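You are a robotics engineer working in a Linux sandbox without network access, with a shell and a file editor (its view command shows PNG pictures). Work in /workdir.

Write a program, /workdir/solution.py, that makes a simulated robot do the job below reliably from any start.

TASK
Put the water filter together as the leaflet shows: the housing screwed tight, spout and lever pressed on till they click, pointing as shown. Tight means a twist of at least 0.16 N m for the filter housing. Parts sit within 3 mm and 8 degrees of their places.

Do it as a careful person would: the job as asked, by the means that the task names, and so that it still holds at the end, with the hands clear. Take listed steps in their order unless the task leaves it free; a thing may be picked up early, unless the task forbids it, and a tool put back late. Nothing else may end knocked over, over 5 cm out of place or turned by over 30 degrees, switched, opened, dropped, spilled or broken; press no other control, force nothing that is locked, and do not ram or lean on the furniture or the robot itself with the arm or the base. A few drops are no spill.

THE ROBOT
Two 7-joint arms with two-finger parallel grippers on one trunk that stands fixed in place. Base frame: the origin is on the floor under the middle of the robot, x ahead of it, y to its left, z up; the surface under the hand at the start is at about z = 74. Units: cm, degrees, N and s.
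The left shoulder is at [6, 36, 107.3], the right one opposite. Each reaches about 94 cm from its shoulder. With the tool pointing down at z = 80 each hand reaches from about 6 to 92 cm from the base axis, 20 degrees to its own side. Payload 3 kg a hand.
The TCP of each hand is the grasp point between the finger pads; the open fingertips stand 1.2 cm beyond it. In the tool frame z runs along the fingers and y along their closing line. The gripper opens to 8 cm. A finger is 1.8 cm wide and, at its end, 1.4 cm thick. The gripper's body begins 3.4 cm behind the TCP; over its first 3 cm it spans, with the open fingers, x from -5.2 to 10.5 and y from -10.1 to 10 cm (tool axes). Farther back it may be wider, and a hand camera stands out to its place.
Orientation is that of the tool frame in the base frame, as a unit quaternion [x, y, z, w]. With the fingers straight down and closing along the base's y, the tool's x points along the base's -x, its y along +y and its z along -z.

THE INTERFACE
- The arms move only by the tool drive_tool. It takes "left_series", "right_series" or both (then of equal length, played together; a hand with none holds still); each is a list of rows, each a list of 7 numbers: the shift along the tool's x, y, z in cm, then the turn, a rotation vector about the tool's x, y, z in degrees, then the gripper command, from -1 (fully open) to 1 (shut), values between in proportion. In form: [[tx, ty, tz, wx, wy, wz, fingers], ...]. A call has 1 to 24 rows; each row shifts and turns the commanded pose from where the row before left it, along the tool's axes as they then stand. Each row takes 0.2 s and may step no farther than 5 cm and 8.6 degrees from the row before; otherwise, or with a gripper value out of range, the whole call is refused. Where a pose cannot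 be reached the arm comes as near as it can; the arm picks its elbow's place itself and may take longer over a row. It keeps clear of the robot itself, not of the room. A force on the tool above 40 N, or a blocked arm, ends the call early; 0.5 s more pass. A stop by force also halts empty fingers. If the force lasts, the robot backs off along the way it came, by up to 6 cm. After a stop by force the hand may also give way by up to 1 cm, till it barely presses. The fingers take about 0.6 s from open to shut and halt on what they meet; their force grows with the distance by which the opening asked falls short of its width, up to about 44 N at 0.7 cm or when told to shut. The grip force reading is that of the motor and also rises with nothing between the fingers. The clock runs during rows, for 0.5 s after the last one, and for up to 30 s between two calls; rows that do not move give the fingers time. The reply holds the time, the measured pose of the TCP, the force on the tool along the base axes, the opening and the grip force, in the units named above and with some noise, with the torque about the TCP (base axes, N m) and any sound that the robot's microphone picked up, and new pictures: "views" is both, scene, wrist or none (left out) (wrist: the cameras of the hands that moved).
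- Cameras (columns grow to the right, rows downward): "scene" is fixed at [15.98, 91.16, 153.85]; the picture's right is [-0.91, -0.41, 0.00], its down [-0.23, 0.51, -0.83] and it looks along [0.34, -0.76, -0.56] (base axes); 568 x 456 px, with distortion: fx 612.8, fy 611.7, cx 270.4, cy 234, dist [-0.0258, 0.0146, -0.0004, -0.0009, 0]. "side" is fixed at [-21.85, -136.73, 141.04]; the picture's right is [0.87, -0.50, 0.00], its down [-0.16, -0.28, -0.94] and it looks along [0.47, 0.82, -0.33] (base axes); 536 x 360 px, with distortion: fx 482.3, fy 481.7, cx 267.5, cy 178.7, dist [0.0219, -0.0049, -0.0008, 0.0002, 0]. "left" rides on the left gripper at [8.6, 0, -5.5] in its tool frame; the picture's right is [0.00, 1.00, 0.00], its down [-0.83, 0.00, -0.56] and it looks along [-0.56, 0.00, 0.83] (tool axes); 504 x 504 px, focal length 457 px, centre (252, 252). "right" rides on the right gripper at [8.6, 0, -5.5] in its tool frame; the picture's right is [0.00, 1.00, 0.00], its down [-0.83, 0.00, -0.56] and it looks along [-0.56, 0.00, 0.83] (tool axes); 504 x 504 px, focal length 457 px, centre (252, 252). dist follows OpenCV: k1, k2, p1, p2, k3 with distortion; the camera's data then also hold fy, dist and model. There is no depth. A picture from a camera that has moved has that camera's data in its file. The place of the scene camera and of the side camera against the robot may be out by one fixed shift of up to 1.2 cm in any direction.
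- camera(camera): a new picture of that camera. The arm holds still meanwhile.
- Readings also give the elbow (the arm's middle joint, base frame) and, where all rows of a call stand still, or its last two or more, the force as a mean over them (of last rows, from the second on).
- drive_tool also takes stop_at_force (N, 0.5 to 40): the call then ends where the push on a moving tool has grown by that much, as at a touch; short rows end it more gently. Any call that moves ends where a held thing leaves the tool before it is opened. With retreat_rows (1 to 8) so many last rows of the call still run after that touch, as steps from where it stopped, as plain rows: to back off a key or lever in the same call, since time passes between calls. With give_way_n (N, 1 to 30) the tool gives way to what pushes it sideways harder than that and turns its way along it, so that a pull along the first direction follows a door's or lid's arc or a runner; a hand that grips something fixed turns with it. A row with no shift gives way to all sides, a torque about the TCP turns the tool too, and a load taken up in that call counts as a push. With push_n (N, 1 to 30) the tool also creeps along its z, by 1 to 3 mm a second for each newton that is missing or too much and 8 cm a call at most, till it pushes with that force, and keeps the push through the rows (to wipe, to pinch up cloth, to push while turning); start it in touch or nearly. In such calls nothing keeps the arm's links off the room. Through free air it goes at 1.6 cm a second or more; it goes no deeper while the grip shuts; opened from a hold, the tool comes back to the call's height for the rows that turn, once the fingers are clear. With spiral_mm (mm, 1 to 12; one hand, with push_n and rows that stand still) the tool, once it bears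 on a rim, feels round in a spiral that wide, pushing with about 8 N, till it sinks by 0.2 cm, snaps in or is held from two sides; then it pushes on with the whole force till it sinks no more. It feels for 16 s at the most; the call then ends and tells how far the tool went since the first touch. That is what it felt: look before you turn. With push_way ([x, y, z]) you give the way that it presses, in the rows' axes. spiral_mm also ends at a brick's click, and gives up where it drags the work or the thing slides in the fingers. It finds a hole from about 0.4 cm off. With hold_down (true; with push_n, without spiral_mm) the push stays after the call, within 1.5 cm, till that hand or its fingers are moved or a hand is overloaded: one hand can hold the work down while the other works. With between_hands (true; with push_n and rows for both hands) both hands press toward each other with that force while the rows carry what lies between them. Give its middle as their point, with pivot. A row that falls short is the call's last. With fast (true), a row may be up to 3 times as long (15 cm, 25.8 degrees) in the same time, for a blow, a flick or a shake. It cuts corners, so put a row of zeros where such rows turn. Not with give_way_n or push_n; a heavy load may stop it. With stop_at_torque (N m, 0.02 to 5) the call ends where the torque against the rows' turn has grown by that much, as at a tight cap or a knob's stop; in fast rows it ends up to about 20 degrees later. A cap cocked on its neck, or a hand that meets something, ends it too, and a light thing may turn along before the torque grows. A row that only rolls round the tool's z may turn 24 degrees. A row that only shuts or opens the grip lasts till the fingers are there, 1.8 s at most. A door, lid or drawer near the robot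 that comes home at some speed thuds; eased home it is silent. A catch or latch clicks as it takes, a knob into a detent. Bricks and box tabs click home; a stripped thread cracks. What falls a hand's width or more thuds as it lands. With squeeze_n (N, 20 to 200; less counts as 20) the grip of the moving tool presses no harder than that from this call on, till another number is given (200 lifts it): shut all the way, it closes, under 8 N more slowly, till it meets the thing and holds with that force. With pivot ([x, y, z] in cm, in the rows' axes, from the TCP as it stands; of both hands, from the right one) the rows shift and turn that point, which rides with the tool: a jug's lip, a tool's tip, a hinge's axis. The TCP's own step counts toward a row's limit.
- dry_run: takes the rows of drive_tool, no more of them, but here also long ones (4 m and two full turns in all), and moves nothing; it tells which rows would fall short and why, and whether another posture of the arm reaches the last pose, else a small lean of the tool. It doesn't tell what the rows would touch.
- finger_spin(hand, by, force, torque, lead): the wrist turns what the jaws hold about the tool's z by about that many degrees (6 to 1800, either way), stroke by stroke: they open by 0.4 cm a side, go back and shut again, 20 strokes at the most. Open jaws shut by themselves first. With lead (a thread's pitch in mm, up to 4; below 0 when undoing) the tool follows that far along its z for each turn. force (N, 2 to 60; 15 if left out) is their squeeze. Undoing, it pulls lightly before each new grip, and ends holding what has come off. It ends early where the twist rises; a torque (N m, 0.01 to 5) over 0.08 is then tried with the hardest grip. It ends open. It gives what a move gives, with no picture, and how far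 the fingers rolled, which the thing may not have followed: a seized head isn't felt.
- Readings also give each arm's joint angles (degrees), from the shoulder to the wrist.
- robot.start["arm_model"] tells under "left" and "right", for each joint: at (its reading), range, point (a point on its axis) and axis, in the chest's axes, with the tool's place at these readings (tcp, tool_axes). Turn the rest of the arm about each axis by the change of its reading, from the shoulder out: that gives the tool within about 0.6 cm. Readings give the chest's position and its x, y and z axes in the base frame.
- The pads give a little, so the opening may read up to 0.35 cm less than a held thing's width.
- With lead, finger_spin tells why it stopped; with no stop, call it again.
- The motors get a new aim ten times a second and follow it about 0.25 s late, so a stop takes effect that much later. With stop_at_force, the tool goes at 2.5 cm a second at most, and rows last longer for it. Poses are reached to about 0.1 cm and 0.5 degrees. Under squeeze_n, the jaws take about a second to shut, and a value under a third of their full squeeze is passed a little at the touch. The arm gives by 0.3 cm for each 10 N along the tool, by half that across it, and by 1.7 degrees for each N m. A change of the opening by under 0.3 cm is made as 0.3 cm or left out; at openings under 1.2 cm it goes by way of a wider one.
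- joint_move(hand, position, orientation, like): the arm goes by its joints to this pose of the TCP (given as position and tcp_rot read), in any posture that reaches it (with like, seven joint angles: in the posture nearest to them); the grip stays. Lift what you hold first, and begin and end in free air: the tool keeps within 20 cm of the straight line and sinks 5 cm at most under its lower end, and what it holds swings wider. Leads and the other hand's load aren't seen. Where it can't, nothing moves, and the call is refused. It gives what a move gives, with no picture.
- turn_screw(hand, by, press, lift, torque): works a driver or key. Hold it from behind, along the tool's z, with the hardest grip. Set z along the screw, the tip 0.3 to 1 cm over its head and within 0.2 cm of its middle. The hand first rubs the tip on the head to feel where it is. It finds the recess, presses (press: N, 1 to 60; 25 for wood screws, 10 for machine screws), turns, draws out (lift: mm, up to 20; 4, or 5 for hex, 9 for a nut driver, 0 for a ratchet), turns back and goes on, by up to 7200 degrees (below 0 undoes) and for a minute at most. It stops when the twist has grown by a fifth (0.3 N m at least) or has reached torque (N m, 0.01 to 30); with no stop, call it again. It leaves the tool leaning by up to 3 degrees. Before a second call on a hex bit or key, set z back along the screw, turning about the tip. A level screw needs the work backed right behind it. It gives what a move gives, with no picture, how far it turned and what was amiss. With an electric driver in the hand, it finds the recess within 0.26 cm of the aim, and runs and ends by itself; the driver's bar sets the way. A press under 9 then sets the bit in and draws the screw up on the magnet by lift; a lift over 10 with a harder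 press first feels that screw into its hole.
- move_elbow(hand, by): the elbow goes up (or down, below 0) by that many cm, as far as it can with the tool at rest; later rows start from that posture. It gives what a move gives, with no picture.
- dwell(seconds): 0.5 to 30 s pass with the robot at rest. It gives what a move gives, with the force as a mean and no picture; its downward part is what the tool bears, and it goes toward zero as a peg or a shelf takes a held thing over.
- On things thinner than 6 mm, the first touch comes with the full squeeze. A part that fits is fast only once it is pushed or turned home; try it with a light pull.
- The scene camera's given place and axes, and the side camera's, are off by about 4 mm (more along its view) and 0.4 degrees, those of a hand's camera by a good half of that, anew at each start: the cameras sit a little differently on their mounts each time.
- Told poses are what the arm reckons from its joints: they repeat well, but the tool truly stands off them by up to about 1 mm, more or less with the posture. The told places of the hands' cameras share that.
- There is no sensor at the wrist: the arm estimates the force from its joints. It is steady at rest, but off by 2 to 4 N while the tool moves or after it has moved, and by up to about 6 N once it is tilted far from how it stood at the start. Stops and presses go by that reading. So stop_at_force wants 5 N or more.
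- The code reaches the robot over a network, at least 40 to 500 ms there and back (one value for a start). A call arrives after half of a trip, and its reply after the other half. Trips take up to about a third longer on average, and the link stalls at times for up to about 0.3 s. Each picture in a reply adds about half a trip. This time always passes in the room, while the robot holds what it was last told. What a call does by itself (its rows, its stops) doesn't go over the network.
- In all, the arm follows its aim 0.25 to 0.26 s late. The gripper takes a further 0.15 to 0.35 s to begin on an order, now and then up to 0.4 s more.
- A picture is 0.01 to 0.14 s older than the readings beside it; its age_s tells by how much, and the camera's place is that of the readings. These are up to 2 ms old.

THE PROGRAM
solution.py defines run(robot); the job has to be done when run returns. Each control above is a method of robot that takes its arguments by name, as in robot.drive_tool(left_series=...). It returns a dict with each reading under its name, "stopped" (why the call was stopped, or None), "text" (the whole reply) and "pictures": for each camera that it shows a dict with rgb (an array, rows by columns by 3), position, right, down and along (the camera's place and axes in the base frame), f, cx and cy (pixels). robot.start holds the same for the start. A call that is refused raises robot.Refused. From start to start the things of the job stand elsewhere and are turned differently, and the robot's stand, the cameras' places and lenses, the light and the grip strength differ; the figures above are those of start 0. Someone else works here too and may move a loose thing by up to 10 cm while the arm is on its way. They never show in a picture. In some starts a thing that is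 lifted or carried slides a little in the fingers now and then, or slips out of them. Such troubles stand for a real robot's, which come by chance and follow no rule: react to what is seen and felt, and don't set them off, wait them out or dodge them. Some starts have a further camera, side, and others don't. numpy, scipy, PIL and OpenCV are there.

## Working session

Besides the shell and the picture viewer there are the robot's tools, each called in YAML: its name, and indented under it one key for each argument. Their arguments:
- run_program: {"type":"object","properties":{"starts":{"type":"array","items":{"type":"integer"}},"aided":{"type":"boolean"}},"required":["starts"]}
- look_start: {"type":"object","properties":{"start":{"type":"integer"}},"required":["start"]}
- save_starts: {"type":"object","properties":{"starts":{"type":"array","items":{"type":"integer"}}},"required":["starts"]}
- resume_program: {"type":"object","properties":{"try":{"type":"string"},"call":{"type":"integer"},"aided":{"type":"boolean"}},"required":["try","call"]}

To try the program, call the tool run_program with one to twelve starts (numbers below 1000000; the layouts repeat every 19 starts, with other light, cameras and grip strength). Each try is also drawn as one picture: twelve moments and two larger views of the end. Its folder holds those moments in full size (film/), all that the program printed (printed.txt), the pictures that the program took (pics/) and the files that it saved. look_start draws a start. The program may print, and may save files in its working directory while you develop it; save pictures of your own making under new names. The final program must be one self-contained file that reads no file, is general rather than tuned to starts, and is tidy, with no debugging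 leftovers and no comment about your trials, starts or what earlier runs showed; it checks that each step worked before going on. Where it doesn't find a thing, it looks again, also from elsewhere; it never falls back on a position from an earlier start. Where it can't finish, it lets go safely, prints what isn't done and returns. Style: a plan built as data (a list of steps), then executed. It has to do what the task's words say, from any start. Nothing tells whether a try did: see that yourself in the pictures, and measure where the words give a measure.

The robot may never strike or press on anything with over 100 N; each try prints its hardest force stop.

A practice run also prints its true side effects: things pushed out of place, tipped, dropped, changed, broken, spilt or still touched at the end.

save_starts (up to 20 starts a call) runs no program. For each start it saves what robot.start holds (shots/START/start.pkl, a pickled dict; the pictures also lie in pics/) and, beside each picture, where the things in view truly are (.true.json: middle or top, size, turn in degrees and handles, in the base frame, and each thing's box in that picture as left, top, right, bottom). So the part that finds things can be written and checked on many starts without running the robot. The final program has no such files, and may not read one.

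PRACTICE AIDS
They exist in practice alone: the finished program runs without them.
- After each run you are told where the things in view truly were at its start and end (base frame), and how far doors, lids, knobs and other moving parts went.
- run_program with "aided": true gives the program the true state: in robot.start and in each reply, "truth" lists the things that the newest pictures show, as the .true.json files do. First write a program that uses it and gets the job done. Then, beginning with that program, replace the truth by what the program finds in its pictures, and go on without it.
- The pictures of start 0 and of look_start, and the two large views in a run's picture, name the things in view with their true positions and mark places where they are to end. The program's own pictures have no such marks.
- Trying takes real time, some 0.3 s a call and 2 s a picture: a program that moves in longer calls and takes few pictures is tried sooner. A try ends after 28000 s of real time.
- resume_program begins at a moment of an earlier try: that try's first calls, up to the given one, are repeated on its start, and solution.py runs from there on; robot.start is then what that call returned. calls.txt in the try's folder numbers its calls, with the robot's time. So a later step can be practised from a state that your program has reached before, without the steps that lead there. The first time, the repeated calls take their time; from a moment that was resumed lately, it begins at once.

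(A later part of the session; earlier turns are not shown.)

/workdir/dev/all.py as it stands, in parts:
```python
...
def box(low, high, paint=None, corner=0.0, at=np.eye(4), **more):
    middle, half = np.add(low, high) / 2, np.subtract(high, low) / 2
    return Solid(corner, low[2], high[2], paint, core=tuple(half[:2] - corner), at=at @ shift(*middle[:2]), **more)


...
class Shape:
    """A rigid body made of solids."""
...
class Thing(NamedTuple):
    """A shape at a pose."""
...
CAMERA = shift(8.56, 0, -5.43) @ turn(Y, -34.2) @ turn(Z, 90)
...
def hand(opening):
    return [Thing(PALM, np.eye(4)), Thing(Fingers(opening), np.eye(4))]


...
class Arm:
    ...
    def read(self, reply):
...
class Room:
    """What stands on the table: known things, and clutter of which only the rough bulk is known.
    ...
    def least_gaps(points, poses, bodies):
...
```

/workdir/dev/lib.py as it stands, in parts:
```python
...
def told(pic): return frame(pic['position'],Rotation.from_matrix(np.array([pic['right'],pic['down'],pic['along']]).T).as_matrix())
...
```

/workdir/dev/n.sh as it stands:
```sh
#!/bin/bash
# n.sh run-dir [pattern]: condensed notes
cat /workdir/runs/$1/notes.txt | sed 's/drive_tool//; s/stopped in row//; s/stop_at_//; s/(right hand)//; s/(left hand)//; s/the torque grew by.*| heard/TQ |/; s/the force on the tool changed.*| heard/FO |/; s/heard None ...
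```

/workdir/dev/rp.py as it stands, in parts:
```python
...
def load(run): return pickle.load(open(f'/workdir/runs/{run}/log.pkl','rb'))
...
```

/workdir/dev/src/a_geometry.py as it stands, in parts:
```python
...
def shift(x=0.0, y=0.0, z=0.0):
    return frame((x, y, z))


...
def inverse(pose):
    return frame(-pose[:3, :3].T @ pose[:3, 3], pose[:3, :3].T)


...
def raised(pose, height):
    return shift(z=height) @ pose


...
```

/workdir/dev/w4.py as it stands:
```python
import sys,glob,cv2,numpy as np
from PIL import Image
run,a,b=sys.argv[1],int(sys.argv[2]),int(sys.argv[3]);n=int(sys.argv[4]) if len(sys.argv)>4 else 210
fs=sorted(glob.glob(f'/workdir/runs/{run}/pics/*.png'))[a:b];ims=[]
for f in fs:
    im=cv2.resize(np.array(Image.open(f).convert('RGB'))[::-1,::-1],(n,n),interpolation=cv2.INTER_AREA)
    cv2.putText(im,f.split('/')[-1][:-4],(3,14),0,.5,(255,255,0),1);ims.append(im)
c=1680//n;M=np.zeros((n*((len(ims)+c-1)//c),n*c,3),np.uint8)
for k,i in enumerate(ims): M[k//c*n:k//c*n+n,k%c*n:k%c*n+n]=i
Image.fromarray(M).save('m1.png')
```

```bash
cd /workdir/dev && cat > w5.py <<'E'
exec(open('/workdir/dev/lib.py').read())
j=json.load(open(glob.glob('/workdir/shots/9/pics/*scene.true.json')[0]));j=j['things'] if isinstance(j,dict) else j
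for t in j:
    if t['name'] in('upper tier','inner lid','divider rack','divider'): print({k:v for k,v in t.items() if k!='box'})
tier=Thing(Shape([box((-7.5,-2.6,0),(7.5,2.6,3.2))]),shift(52.5,-35,74))
for n in ('121_right','127_right','131_right','142_left','169_right','192_right','197_right','201_right'):
    p=json.load(open(f'/workdir/runs/044_start123/pics/{n}.json'));tool=told(p)@inverse(CAMERA)
    print(n,tool[:3,3].round(1),'z',tool[:3,2].round(2),'y',tool[:3,1].round(2),'gap to tier',[round(float(Room.least_gaps(tier.skin,[raised(tool,-d)],hand(5))[0]),1) for d in(0,2.2,7)])
E
python w5.py; python w4.py 044_start123 26 42 420
```

```text
{'name': 'upper tier', 'centre': [52.5, -35.0, 75.6], 'size': [16.6, 5.2, 3.2], 'yaw': -180.0, 'tilt': 0, 'foot_top_z': [74.0, 77.2]}
{'name': 'divider', 'centre': [36.5, -37.9, 77.0], 'size': [4.5, 0.3, 4.1], 'yaw': -180.0, 'tilt': 0, 'foot_top_z': [75.0, 79.1]}
{'name': 'divider', 'centre': [36.5, -42.1, 77.0], 'size': [4.5, 0.3, 4.1], 'yaw': -180.0, 'tilt': 0, 'foot_top_z': [75.0, 79.1]}
{'name': 'divider rack', 'centre': [36.5, -40.0, 75.1], 'size': [7.4, 6.8, 2.2], 'yaw': -90.0, 'tilt': 0, 'foot_top_z': [74.0, 76.2]}
{'name': 'inner lid', 'centre': [52.5, -44.5, 74.9], 'size': [17.2, 5.8, 1.8], 'yaw': -180.0, 'tilt': 0, 'foot_top_z': [74.0, 75.8]}
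121_right [ 41.2 -25.2  83.7] z [-0.46 -0.4  -0.79] y [-0.85  0.46  0.26] gap to tier [3.0, 3.0, 2.4]
127_right [ 41.1 -25.2  78.9] z [-0.46 -0.4  -0.79] y [-0.84  0.47  0.25] gap to tier [3.0, 2.3, 2.3]
131_right [ 39.3 -27.1  83. ] z [-0.79  0.21 -0.58] y [-0.27 -0.96  0.01] gap to tier [0.9, 0.6, 0.6]
142_left [ 39.  -26.9  86.8] z [ 0. -0. -1.] y [-0.26 -0.96 -0.  ] gap to tier [3.0, 3.0, 3.0]
169_right [ 51.7 -20.9  83.6] z [ 0.  0. -1.] y [0.7  0.71 0.01] gap to tier [3.0, 3.0, 3.0]
192_right [49.3 -7.4 85.2] z [ 0.43 -0.39 -0.81] y [-0.86  0.09 -0.5 ] gap to tier [3.0, 3.0, 3.0]
197_right [49.2 -7.4 80.5] z [ 0.43 -0.39 -0.81] y [-0.86  0.09 -0.5 ] gap to tier [3.0, 3.0, 3.0]
201_right [ 51.6 -15.2  85.3] z [-0.91  0.25 -0.33] y [-0.25 -0.97 -0.03] gap to tier [3.0, 3.0, 3.0]
```

View /workdir/dev/m1.png

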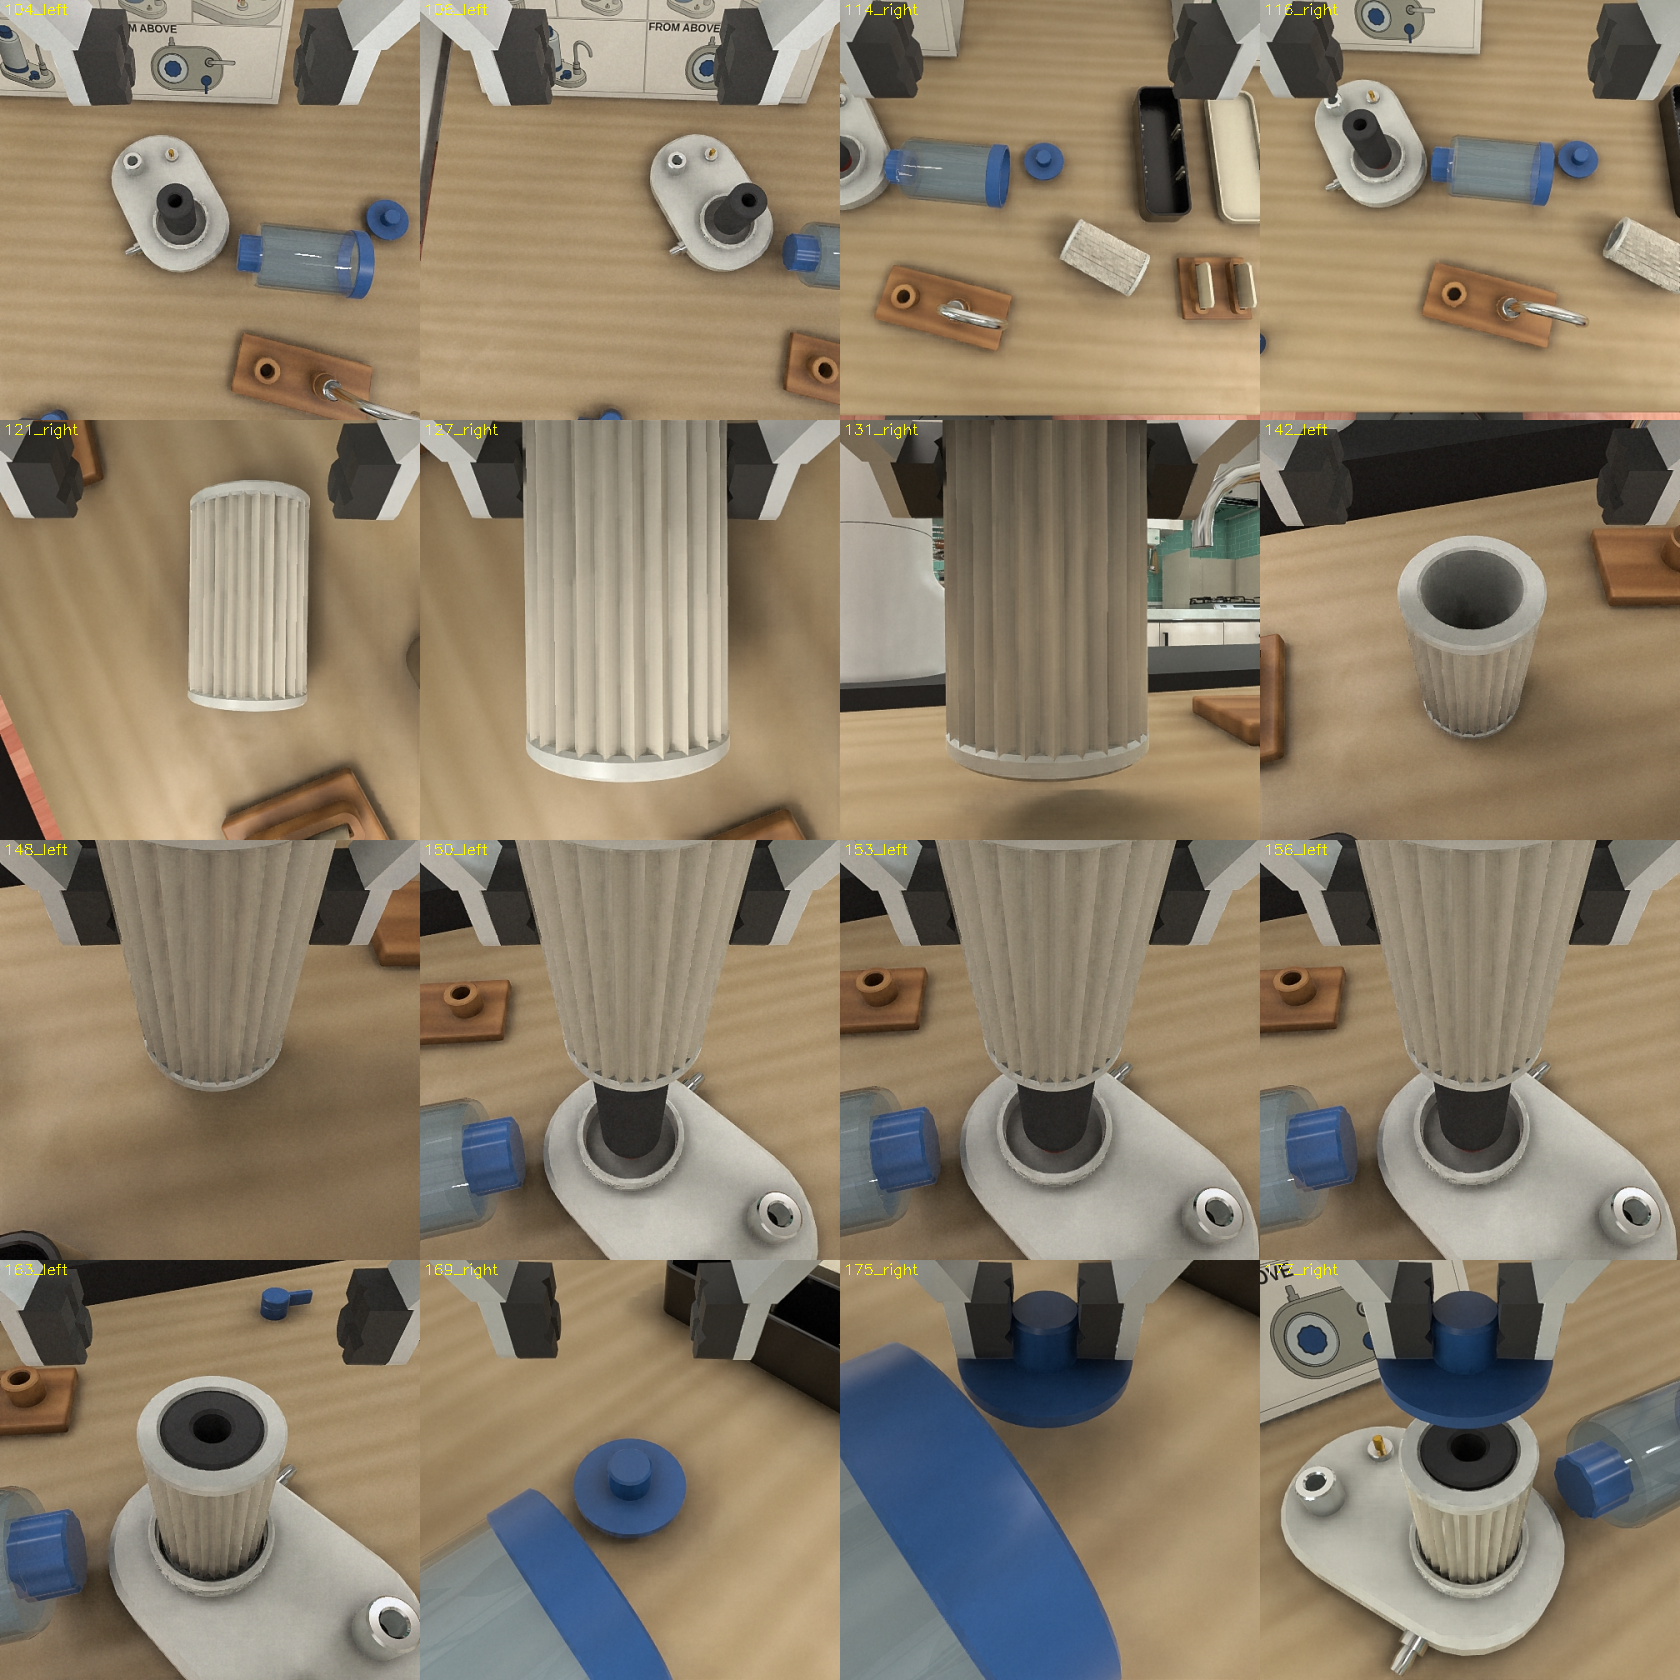

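```bash
cd /workdir/dev && cp final_044.py ../solution.py && md5sum ../solution.py && wc -l src/*.py && cat build.sh && cat sum.sh
```

```text
349a6e281d833e11149d4d61bb216b38  ../solution.py
  100 src/a_geometry.py
  192 src/b_solids.py
   78 src/c_chain.py
   70 src/d_parts.py
  157 src/e_vision.py
  190 src/f_find.py
  150 src/g_arm.py
  290 src/h_planning.py
  679 src/i_job.py
 1906 total
#!/bin/bash
# build.sh [final] | build.sh "drop,parts" "only,parts"
cd /workdir/dev; if [ "$1" = final ]; then cat src/*.py > ../solution.py; else cat src/*.py tail.py > ../solution.py
[ -n "$1" ] && echo "_DROP += '$1'.split(',')" >> ../solution.py
[ -n "$3" ] && echo "_TIP.update($3)" >> ../solution.py
[ -n "$2" ] && echo "PLAN[:] = [s for s in PLAN if s.part in '$2'.split(',')]" >> ../solution.py; fi
python -c "import ast;ast.parse(open('/workdir/solution.py').read())"; wc -l ../solution.py
#!/bin/bash
# sum.sh NNN : troubles of a batch
P="TROUBLE|SLID|MOVED|REFUSED|FORCED|Error|spiral|RULE"
for d in /workdir/runs/$1_*; do r=$(basename $d); echo "== $r"; ./n.sh $r "${2:-$P}" ${3:-150} | grep -v 'SLID seal.*tilt [0-6] \|MOVED rubber seal .* 77.2\]' | head -${4:-14}; done
```

```bash
cd /workdir/dev && cat src/a_*.py src/b_*.py src/c_*.py
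```

```text
"""Put the water filter together as its leaflet shows.

PLAN lists the steps, and Job carries them out. Things are found by laying their shapes on the pictures of the hand
cameras: over the whole table first, then from close by before each grip and each insertion, and again afterwards.
Poses are 4 x 4 matrices in the robot's base frame. Units: cm, degrees, N and N m.
"""
import contextlib
import functools
import itertools
from typing import NamedTuple

import cv2
import numpy as np
from scipy.spatial.transform import Rotation

X, Y, Z = np.eye(3)


def first(items):
    return items[0]


def unit(v):
    v = np.asarray(v, float)
    return v / np.maximum(np.linalg.norm(v, axis=-1, keepdims=True), 1e-12)


def frame(position=(0, 0, 0), rotation=np.eye(3)):
    pose = np.eye(4)
    pose[:3, :3], pose[:3, 3] = rotation, position
    return pose


def shift(x=0.0, y=0.0, z=0.0):
    return frame((x, y, z))


def turn(axis, degrees):
    return frame(rotation=Rotation.from_rotvec(np.radians(degrees) * np.asarray(axis, float)).as_matrix())


def inverse(pose):
    return frame(-pose[:3, :3].T @ pose[:3, 3], pose[:3, :3].T)


def carry(pose, points):
    """The points of a frame, in the frame that it stands in."""
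    return np.asarray(points, float) @ pose[:3, :3].T + pose[:3, 3]


def raised(pose, height):
    return shift(z=height) @ pose


def at_level(pose, z):
    return raised(pose, z - pose[2, 3])


def rotation_between(start, end):
    """Rotation vector in degrees, in the axes of start."""
    return np.degrees(Rotation.from_matrix(start[:3, :3].T @ end[:3, :3]).as_rotvec())


def distance(a, b):
    return float(np.linalg.norm(a[:3, 3] - b[:3, 3]))


def angle(a, b):
    return float(np.linalg.norm(rotation_between(a, b)))


def wrap(degrees):
    return (degrees + 180) % 360 - 180


def heading(pose):
    return float(np.degrees(np.arctan2(pose[1, 0], pose[0, 0])))


def lean(pose):
    """Degrees between the z of the pose and straight up."""
    return float(np.degrees(np.arccos(np.clip(pose[2, 2], -1, 1))))


def between(start, end, spin=0.0, stride=4.0, swing=7.5):
    """Poses on the straight way from start to end, `spin` degrees of the turn being about the vertical."""
    rest = rotation_between(start, turn(Z, -spin) @ end)
    count = int(max(np.ceil(distance(start, end) / stride), np.ceil((abs(spin) + np.linalg.norm(rest)) / swing), 1))
    return [frame(start[:3, 3] + (end[:3, 3] - start[:3, 3]) * part,
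                  (turn(Z, spin * part) @ start @ turn(rest, part))[:3, :3])
            for part in np.arange(1, count + 1) / count]


def spin_between(start, end):
    """The part of the turn from start to end that is about the vertical, in degrees."""
    q = Rotation.from_matrix(end[:3, :3] @ start[:3, :3].T).as_quat()
    return float(wrap(2 * np.degrees(np.arctan2(q[2], q[3]))))


DOWN = turn(Y, 180)


# ---------------------------------------------------------------- solids

def spread(low, high, spacing):
    return np.linspace(low, high, int(np.ceil(abs(high - low) / spacing)) + 1)


def along(corners, spacing, least=2):
    """Evenly spaced points on a line through the corners, and its direction at each."""
    corners = np.asarray(corners, float)
    run = np.r_[0, np.cumsum(np.linalg.norm(np.diff(corners, axis=0), axis=1))]
    count = max(int(run[-1] / spacing), least)
    at = (np.arange(count) + 0.5) * run[-1] / count
    before, points, after = [np.column_stack([np.interp(at + step, run, c) for c in corners.T])
                             for step in (-0.02, 0.0, 0.02)]
    return points, unit(after - before)


class Solid:
    """A cylinder along the z of the frame `at`; a `core` stretches it into a box with rounded corners."""

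    def __init__(self, radius, low, high, paint=None, bore=0.0, lead_in=0.0, bevel=(0.0, 0.0), core=(0.0, 0.0),
                 at=np.eye(4), rims=True):
        self.radius, self.low, self.high, self.paint = radius, low, high, paint
        self.bore, self.lead_in, self.bevel, self.core, self.at, self.has_rims = bore, lead_in, bevel, core, at, rims
        self.back = np.linalg.inv(at)
        self.profile = sorted({(radius - bevel[0], low), (radius, low + bevel[0]),
                               (radius, high - bevel[1]), (radius - bevel[1], high)})
        self.hull = np.vstack([self.ring(r, z, 22.5) for r, z in self.profile])
        self.mouth = self.ring(bore, high, 22.5)

    def ring(self, radius, z, step=7.5):
        """The corners of a closed level outline."""
        arc = np.radians(np.arange(0, 91, step))
        corners = [(sx * self.core[0] + radius * np.cos(a), sy * self.core[1] + radius * np.sin(a), z)
                   for k, (sx, sy) in enumerate([(1, 1), (-1, 1), (-1, -1), (1, -1)]) for a in arc + k * np.pi / 2]
        return carry(self.at, corners + corners[:1])

    def gap(self, points):
        """How far the points are outside the solid."""
        p = carry(self.back, points)
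        x, y, z = np.abs(p[..., 0]) - self.core[0], np.abs(p[..., 1]) - self.core[1], p[..., 2]
        r = np.hypot(np.maximum(x, 0), np.maximum(y, 0)) + np.minimum(np.maximum(x, y), 0)
        side, end = r - self.radius, np.maximum(self.low - z, z - self.high)
        if self.bore:
            side = np.maximum(side, self.bore + np.clip(end + self.lead_in, 0, self.lead_in) - r)
        gap = np.hypot(np.maximum(side, 0), np.maximum(end, 0)) + np.minimum(np.maximum(side, end), 0)
        if any(self.bevel):
            corner = np.maximum(self.low - z + self.bevel[0], z - self.high + self.bevel[1])
            gap = np.maximum(gap, (r - self.radius + corner) * 0.707)
        return gap

    def skin(self, spacing):
        reach = np.add(self.core, self.radius)
        grid = np.stack(np.meshgrid(*[spread(-r, r, spacing) for r in reach], [self.low, self.high]), -1)
        faces = carry(self.at, grid.reshape(-1, 3))
        walls = [along(self.ring(self.radius, z), spacing, 6)[0] for z in spread(self.low, self.high, spacing)]
        return np.vstack(walls + [faces[self.gap(faces) < 0.01]])

    def hides(self, points, eye):
        """Which of the points the solid hides from the eye."""
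        ways = unit(eye - points)
        p, w = carry(self.back, points), ways @ self.back[:3, :3].T + 1e-9
        x, y = np.add(self.core, self.radius)
        cuts = (np.array([[[-x, -y, self.low]], [[x, y, self.high]]]) - p) / w
        enter = np.maximum(cuts.min(0).max(1), 0.1)
        leave = np.minimum(cuts.max(0).min(1), np.linalg.norm(eye - points, axis=1))
        hit = enter < leave
        depths = np.linspace(enter[hit], leave[hit], 16)[..., None]
        hit[hit] = self.gap(points[hit] + depths * ways[hit]).min(0) < -0.012
        return hit

    def rims(self):
        mouths = {(self.bore + self.lead_in - depth, z + way * depth)
                  for z, way in ((self.low, 1), (self.high, -1)) for depth in (0, self.lead_in) if self.bore}
        return [along(self.ring(r, z), 0.3, 28) for r, z in self.profile + sorted(mouths) if self.has_rims]

    def edges(self, eye):
        """The rims, and the two lines at which the wall turns away from the eye."""
        x, y, _ = carry(self.back, eye)
        wall = carry(self.back, self.ring(self.radius, 0))
        bearings = wrap(np.degrees(np.arctan2(y - wall[:, 1], x - wall[:, 0]) - np.arctan2(y, x)))
        if np.ptp(bearings) > 170:
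            return self.rims
        ends = np.outer([self.low + self.bevel[0], self.high - self.bevel[1]], Z)
        sides = wall[[bearings.argmin(), bearings.argmax()]]
        return self.rims + [along(carry(self.at, side + ends), 0.25, 1) for side in sides]


def box(low, high, paint=None, corner=0.0, at=np.eye(4), **more):
    middle, half = np.add(low, high) / 2, np.subtract(high, low) / 2
    return Solid(corner, low[2], high[2], paint, core=tuple(half[:2] - corner), at=at @ shift(*middle[:2]), **more)


def rod(start, end, radius, paint=None):
    way = np.subtract(end, start)
    rotation = Rotation.align_vectors([way], [Z])[0].as_matrix()
    return Solid(radius, 0, np.linalg.norm(way), paint, at=frame(start, rotation), rims=False)


class Shape:
    """A rigid body made of solids."""

    def __init__(self, solids, spacing=0.6):
        self.solids, self.spacing = solids, spacing
        self.hull = np.vstack([solid.hull for solid in solids])
        bulk = [np.prod(np.add(solid.core, solid.radius)) * (solid.high - solid.low) for solid in solids]
        self.middle = np.average([solid.hull.mean(0) for solid in solids], axis=0, weights=bulk)

    def skin(self):
        return np.vstack([solid.skin(self.spacing) for solid in self.solids])

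    def gap(self, points):
        return np.min([solid.gap(points) for solid in self.solids], axis=0)

    def edges(self, eye):
        points, ways = zip(*[edge for solid in self.solids for edge in solid.edges(eye)])
        return np.vstack(points), np.vstack(ways)


class Thing(NamedTuple):
    """A shape at a pose."""
    shape: Shape
    pose: np.ndarray

    @property
    def middle(self):
        return carry(self.pose, self.shape.middle)

    @property
    def hull(self):
        return carry(self.pose, self.shape.hull)

    @property
    def skin(self):
        return carry(self.pose, self.shape.skin)

    def moved(self, motion):
        return Thing(self.shape, motion @ self.pose)

    def gap(self, points):
        return self.shape.gap(carry(inverse(self.pose), points))

    def hides(self, points, eye):
        back = inverse(self.pose)
        points, eye = carry(back, points), carry(back, eye)
        return np.any([solid.hides(points, eye) for solid in self.shape.solids if solid.paint != "glass"], axis=0)


# ---------------------------------------------------------------- the hand

CAMERA = shift(8.56, 0, -5.43) @ turn(Y, -34.2) @ turn(Z, 90)
PAD_MIDDLE = 0.3

PALM = Shape([
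    box((-2.0, -10.2, -5.5), (2.0, 10.2, -3.4)),
    box((-2.5, -10.4, -8.0), (2.5, 10.4, -5.5), corner=1.0),
    box((-3.2, -10.6, -12.5), (3.2, 10.6, -8.0), corner=2.5),
    box((-5.3, -1.8, -8.3), (-2.0, 1.8, -4.3)),
    box((-1.45, -1.35, -2.8), (1.45, 1.35, 0.0), at=CAMERA),
    rod((9.0, 0, -6.9), (2.5, 0, -9.8), 0.7),
    Solid(4.8, -27.0, -10.0),
    box((0, -3.2, -15.0), (9.4, 3.2, -10.8), at=turn(Z, 135)),
], spacing=2.0)


class Fingers(Shape):
    """Both fingers at an opening. Their edges are the straight ones of the dark pads."""

    PAD_EDGES = np.array([[(0.672, 0.186, 1.148), (0.685, 0.836, 1.154)],
                          [(0.806, 0.936, 0.999), (0.835, 0.928, -0.301)],
                          [(0.754, 0.793, -0.503), (-0.796, 0.785, -0.514)],
                          [(-0.937, 0.104, -0.445), (-0.928, 0.708, -0.466)],
                          [(-0.917, 0.004, -0.309), (-0.893, -0.008, 0.189)]])

    def __init__(self, opening):
        half = self.half = opening / 2
        pad = (-0.9, half, -0.5), (0.9, half + 1.45, 1.2)
        root = (-1.05, half + 0.8, -3.5), (1.05, half + 2.6, -0.5)
        super().__init__([box(*corners, at=turn(Z, side)) for corners in (pad, root) for side in (0, 180)])

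    def edges(self, eye):
        points, ways = zip(*[along((line + self.half * Y) * (1, side, 1), 1.0, 12)
                             for line in self.PAD_EDGES for side in (1, -1)])
        return np.vstack(points), np.vstack(ways)


def hand(opening):
    return [Thing(PALM, np.eye(4)), Thing(Fingers(opening), np.eye(4))]


# ---------------------------------------------------------------- arm kinematics

class Chain:
    """The joints of one arm. All methods take a batch of postures or poses."""

    EASY = np.array([0.0, 10.0, 8.0, 110.0, 0.0, 60.0, -45.0])
    PULL = np.array([0.0, 0.0, 1.0, 0.0, 0.3, 0.0, 0.0])

    def __init__(self, model, chest):
        self.at = np.array(model["at"], float)
        self.low, self.high = np.array(model["range"], float).T
        self.points = carry(chest, model["point"])
        self.axes = unit(np.array(model["axis"]) @ chest[:3, :3].T)
        self.tool = chest @ frame(model["tcp"], np.array(model["tool_axes"]).T)
        self.shoulder = self.points[0]

    def forward(self, joints):
        """Tool poses, and a point and the direction of each joint's axis."""
        moved = np.tile(np.eye(4), (len(joints), 1, 1))
        points, axes = [], []
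        for k, change in enumerate(np.radians(joints - self.at).T):
            points.append(moved[:, :3, :3] @ self.points[k] + moved[:, :3, 3])
            axes.append(moved[:, :3, :3] @ self.axes[k])
            cross = np.cross(np.eye(3), self.axes[k])
            step = np.tile(np.eye(4), (len(joints), 1, 1))
            step[:, :3, :3] += np.multiply.outer(np.sin(change), cross)
            step[:, :3, :3] += np.multiply.outer(1 - np.cos(change), cross @ cross)
            step[:, :3, 3] = self.points[k] - step[:, :3, :3] @ self.points[k]
            moved = moved @ step
        return moved @ self.tool, np.stack(points, 1), np.stack(axes, 1)

    def solve(self, poses, joints, steps, pull=0.0):
        """Move the postures toward the poses. Gives them, and how many degrees each has to spare."""
        for _ in range(steps):
            tool, points, axes = self.forward(joints)
            twist = Rotation.from_matrix(poses[:, :3, :3] @ tool[:, :3, :3].transpose(0, 2, 1)).as_rotvec()
            error = np.hstack([(poses[:, :3, 3] - tool[:, :3, 3]) / 30, twist])
            rate = np.concatenate([np.cross(axes, tool[:, None, :3, 3] - points) / 30, axes], 2).transpose(0, 2, 1)
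            wish = np.radians(pull * self.PULL * (self.EASY - joints))[..., None]
            damped = rate @ rate.transpose(0, 2, 1) + 2e-3 * np.eye(6)
            change = wish + rate.transpose(0, 2, 1) @ np.linalg.solve(damped, error[..., None] - rate @ wish)
            change = np.degrees(change[..., 0])
            change /= np.maximum(np.abs(change).max(1, keepdims=True) / 25, 1)
            joints = np.clip(joints + change, self.low, self.high)
        spare = np.minimum(joints - self.low, self.high - joints)
        spare[:, 3] = np.minimum(joints[:, 3] - 32, 2 * (self.high[3] - joints[:, 3]))
        return joints, np.where(np.linalg.norm(error, axis=1) < 0.02, spare.min(1), -90.0)

    def postures(self, poses):
        """The elbow-up posture for each pose, and its degrees to spare."""
        poses = np.asarray(poses)
        joints = np.tile(self.EASY, (len(poses), 1))
        reach = poses[:, :3, 3] - 20 * poses[:, :3, 2] - self.shoulder
        joints[:, 0] = np.degrees(np.arctan2(reach[:, 1], reach[:, 0])) * np.sign(self.axes[0][2])
        tool, _, axes = self.forward(joints)
        left_over = Rotation.from_matrix(poses[:, :3, :3] @ tool[:, :3, :3].transpose(0, 2, 1)).as_quat()
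        roll = 2 * np.degrees(np.arctan2((left_over[:, :3] * axes[:, 6]).sum(1), left_over[:, 3]))
        joints[:, 6] = np.clip(joints[:, 6] + wrap(roll), self.low[6], self.high[6])
        joints, _ = self.solve(poses, joints, 14, pull=0.4)
        return self.solve(poses, joints, 3)

    def follow(self, path, joints):
        """The postures along a path from the given one, and the least degrees to spare at each."""
        postures, spares, joints = [], [], np.array([joints], float)
        for pose in path:
            joints, spare = self.solve(pose[None], joints, 3)
            postures.append(joints[0])
            spares.append(spare[0])
        return np.array(postures), np.array(spares)

    def balls(self, joints):
        """Centres of balls that cover the forearm and the wrist, in each posture."""
        _, points, axes = self.forward(joints)
        elbow, wrist = points[:, 3], points[:, 5]
        along = [wrist + (elbow - wrist) * part for part in (0.0, 0.2, 0.4, 0.6, 0.8, 1.0)]
        return np.stack(along + [wrist + side * axes[:, 5] for side in (-5.0, 5.0)], 1)
```

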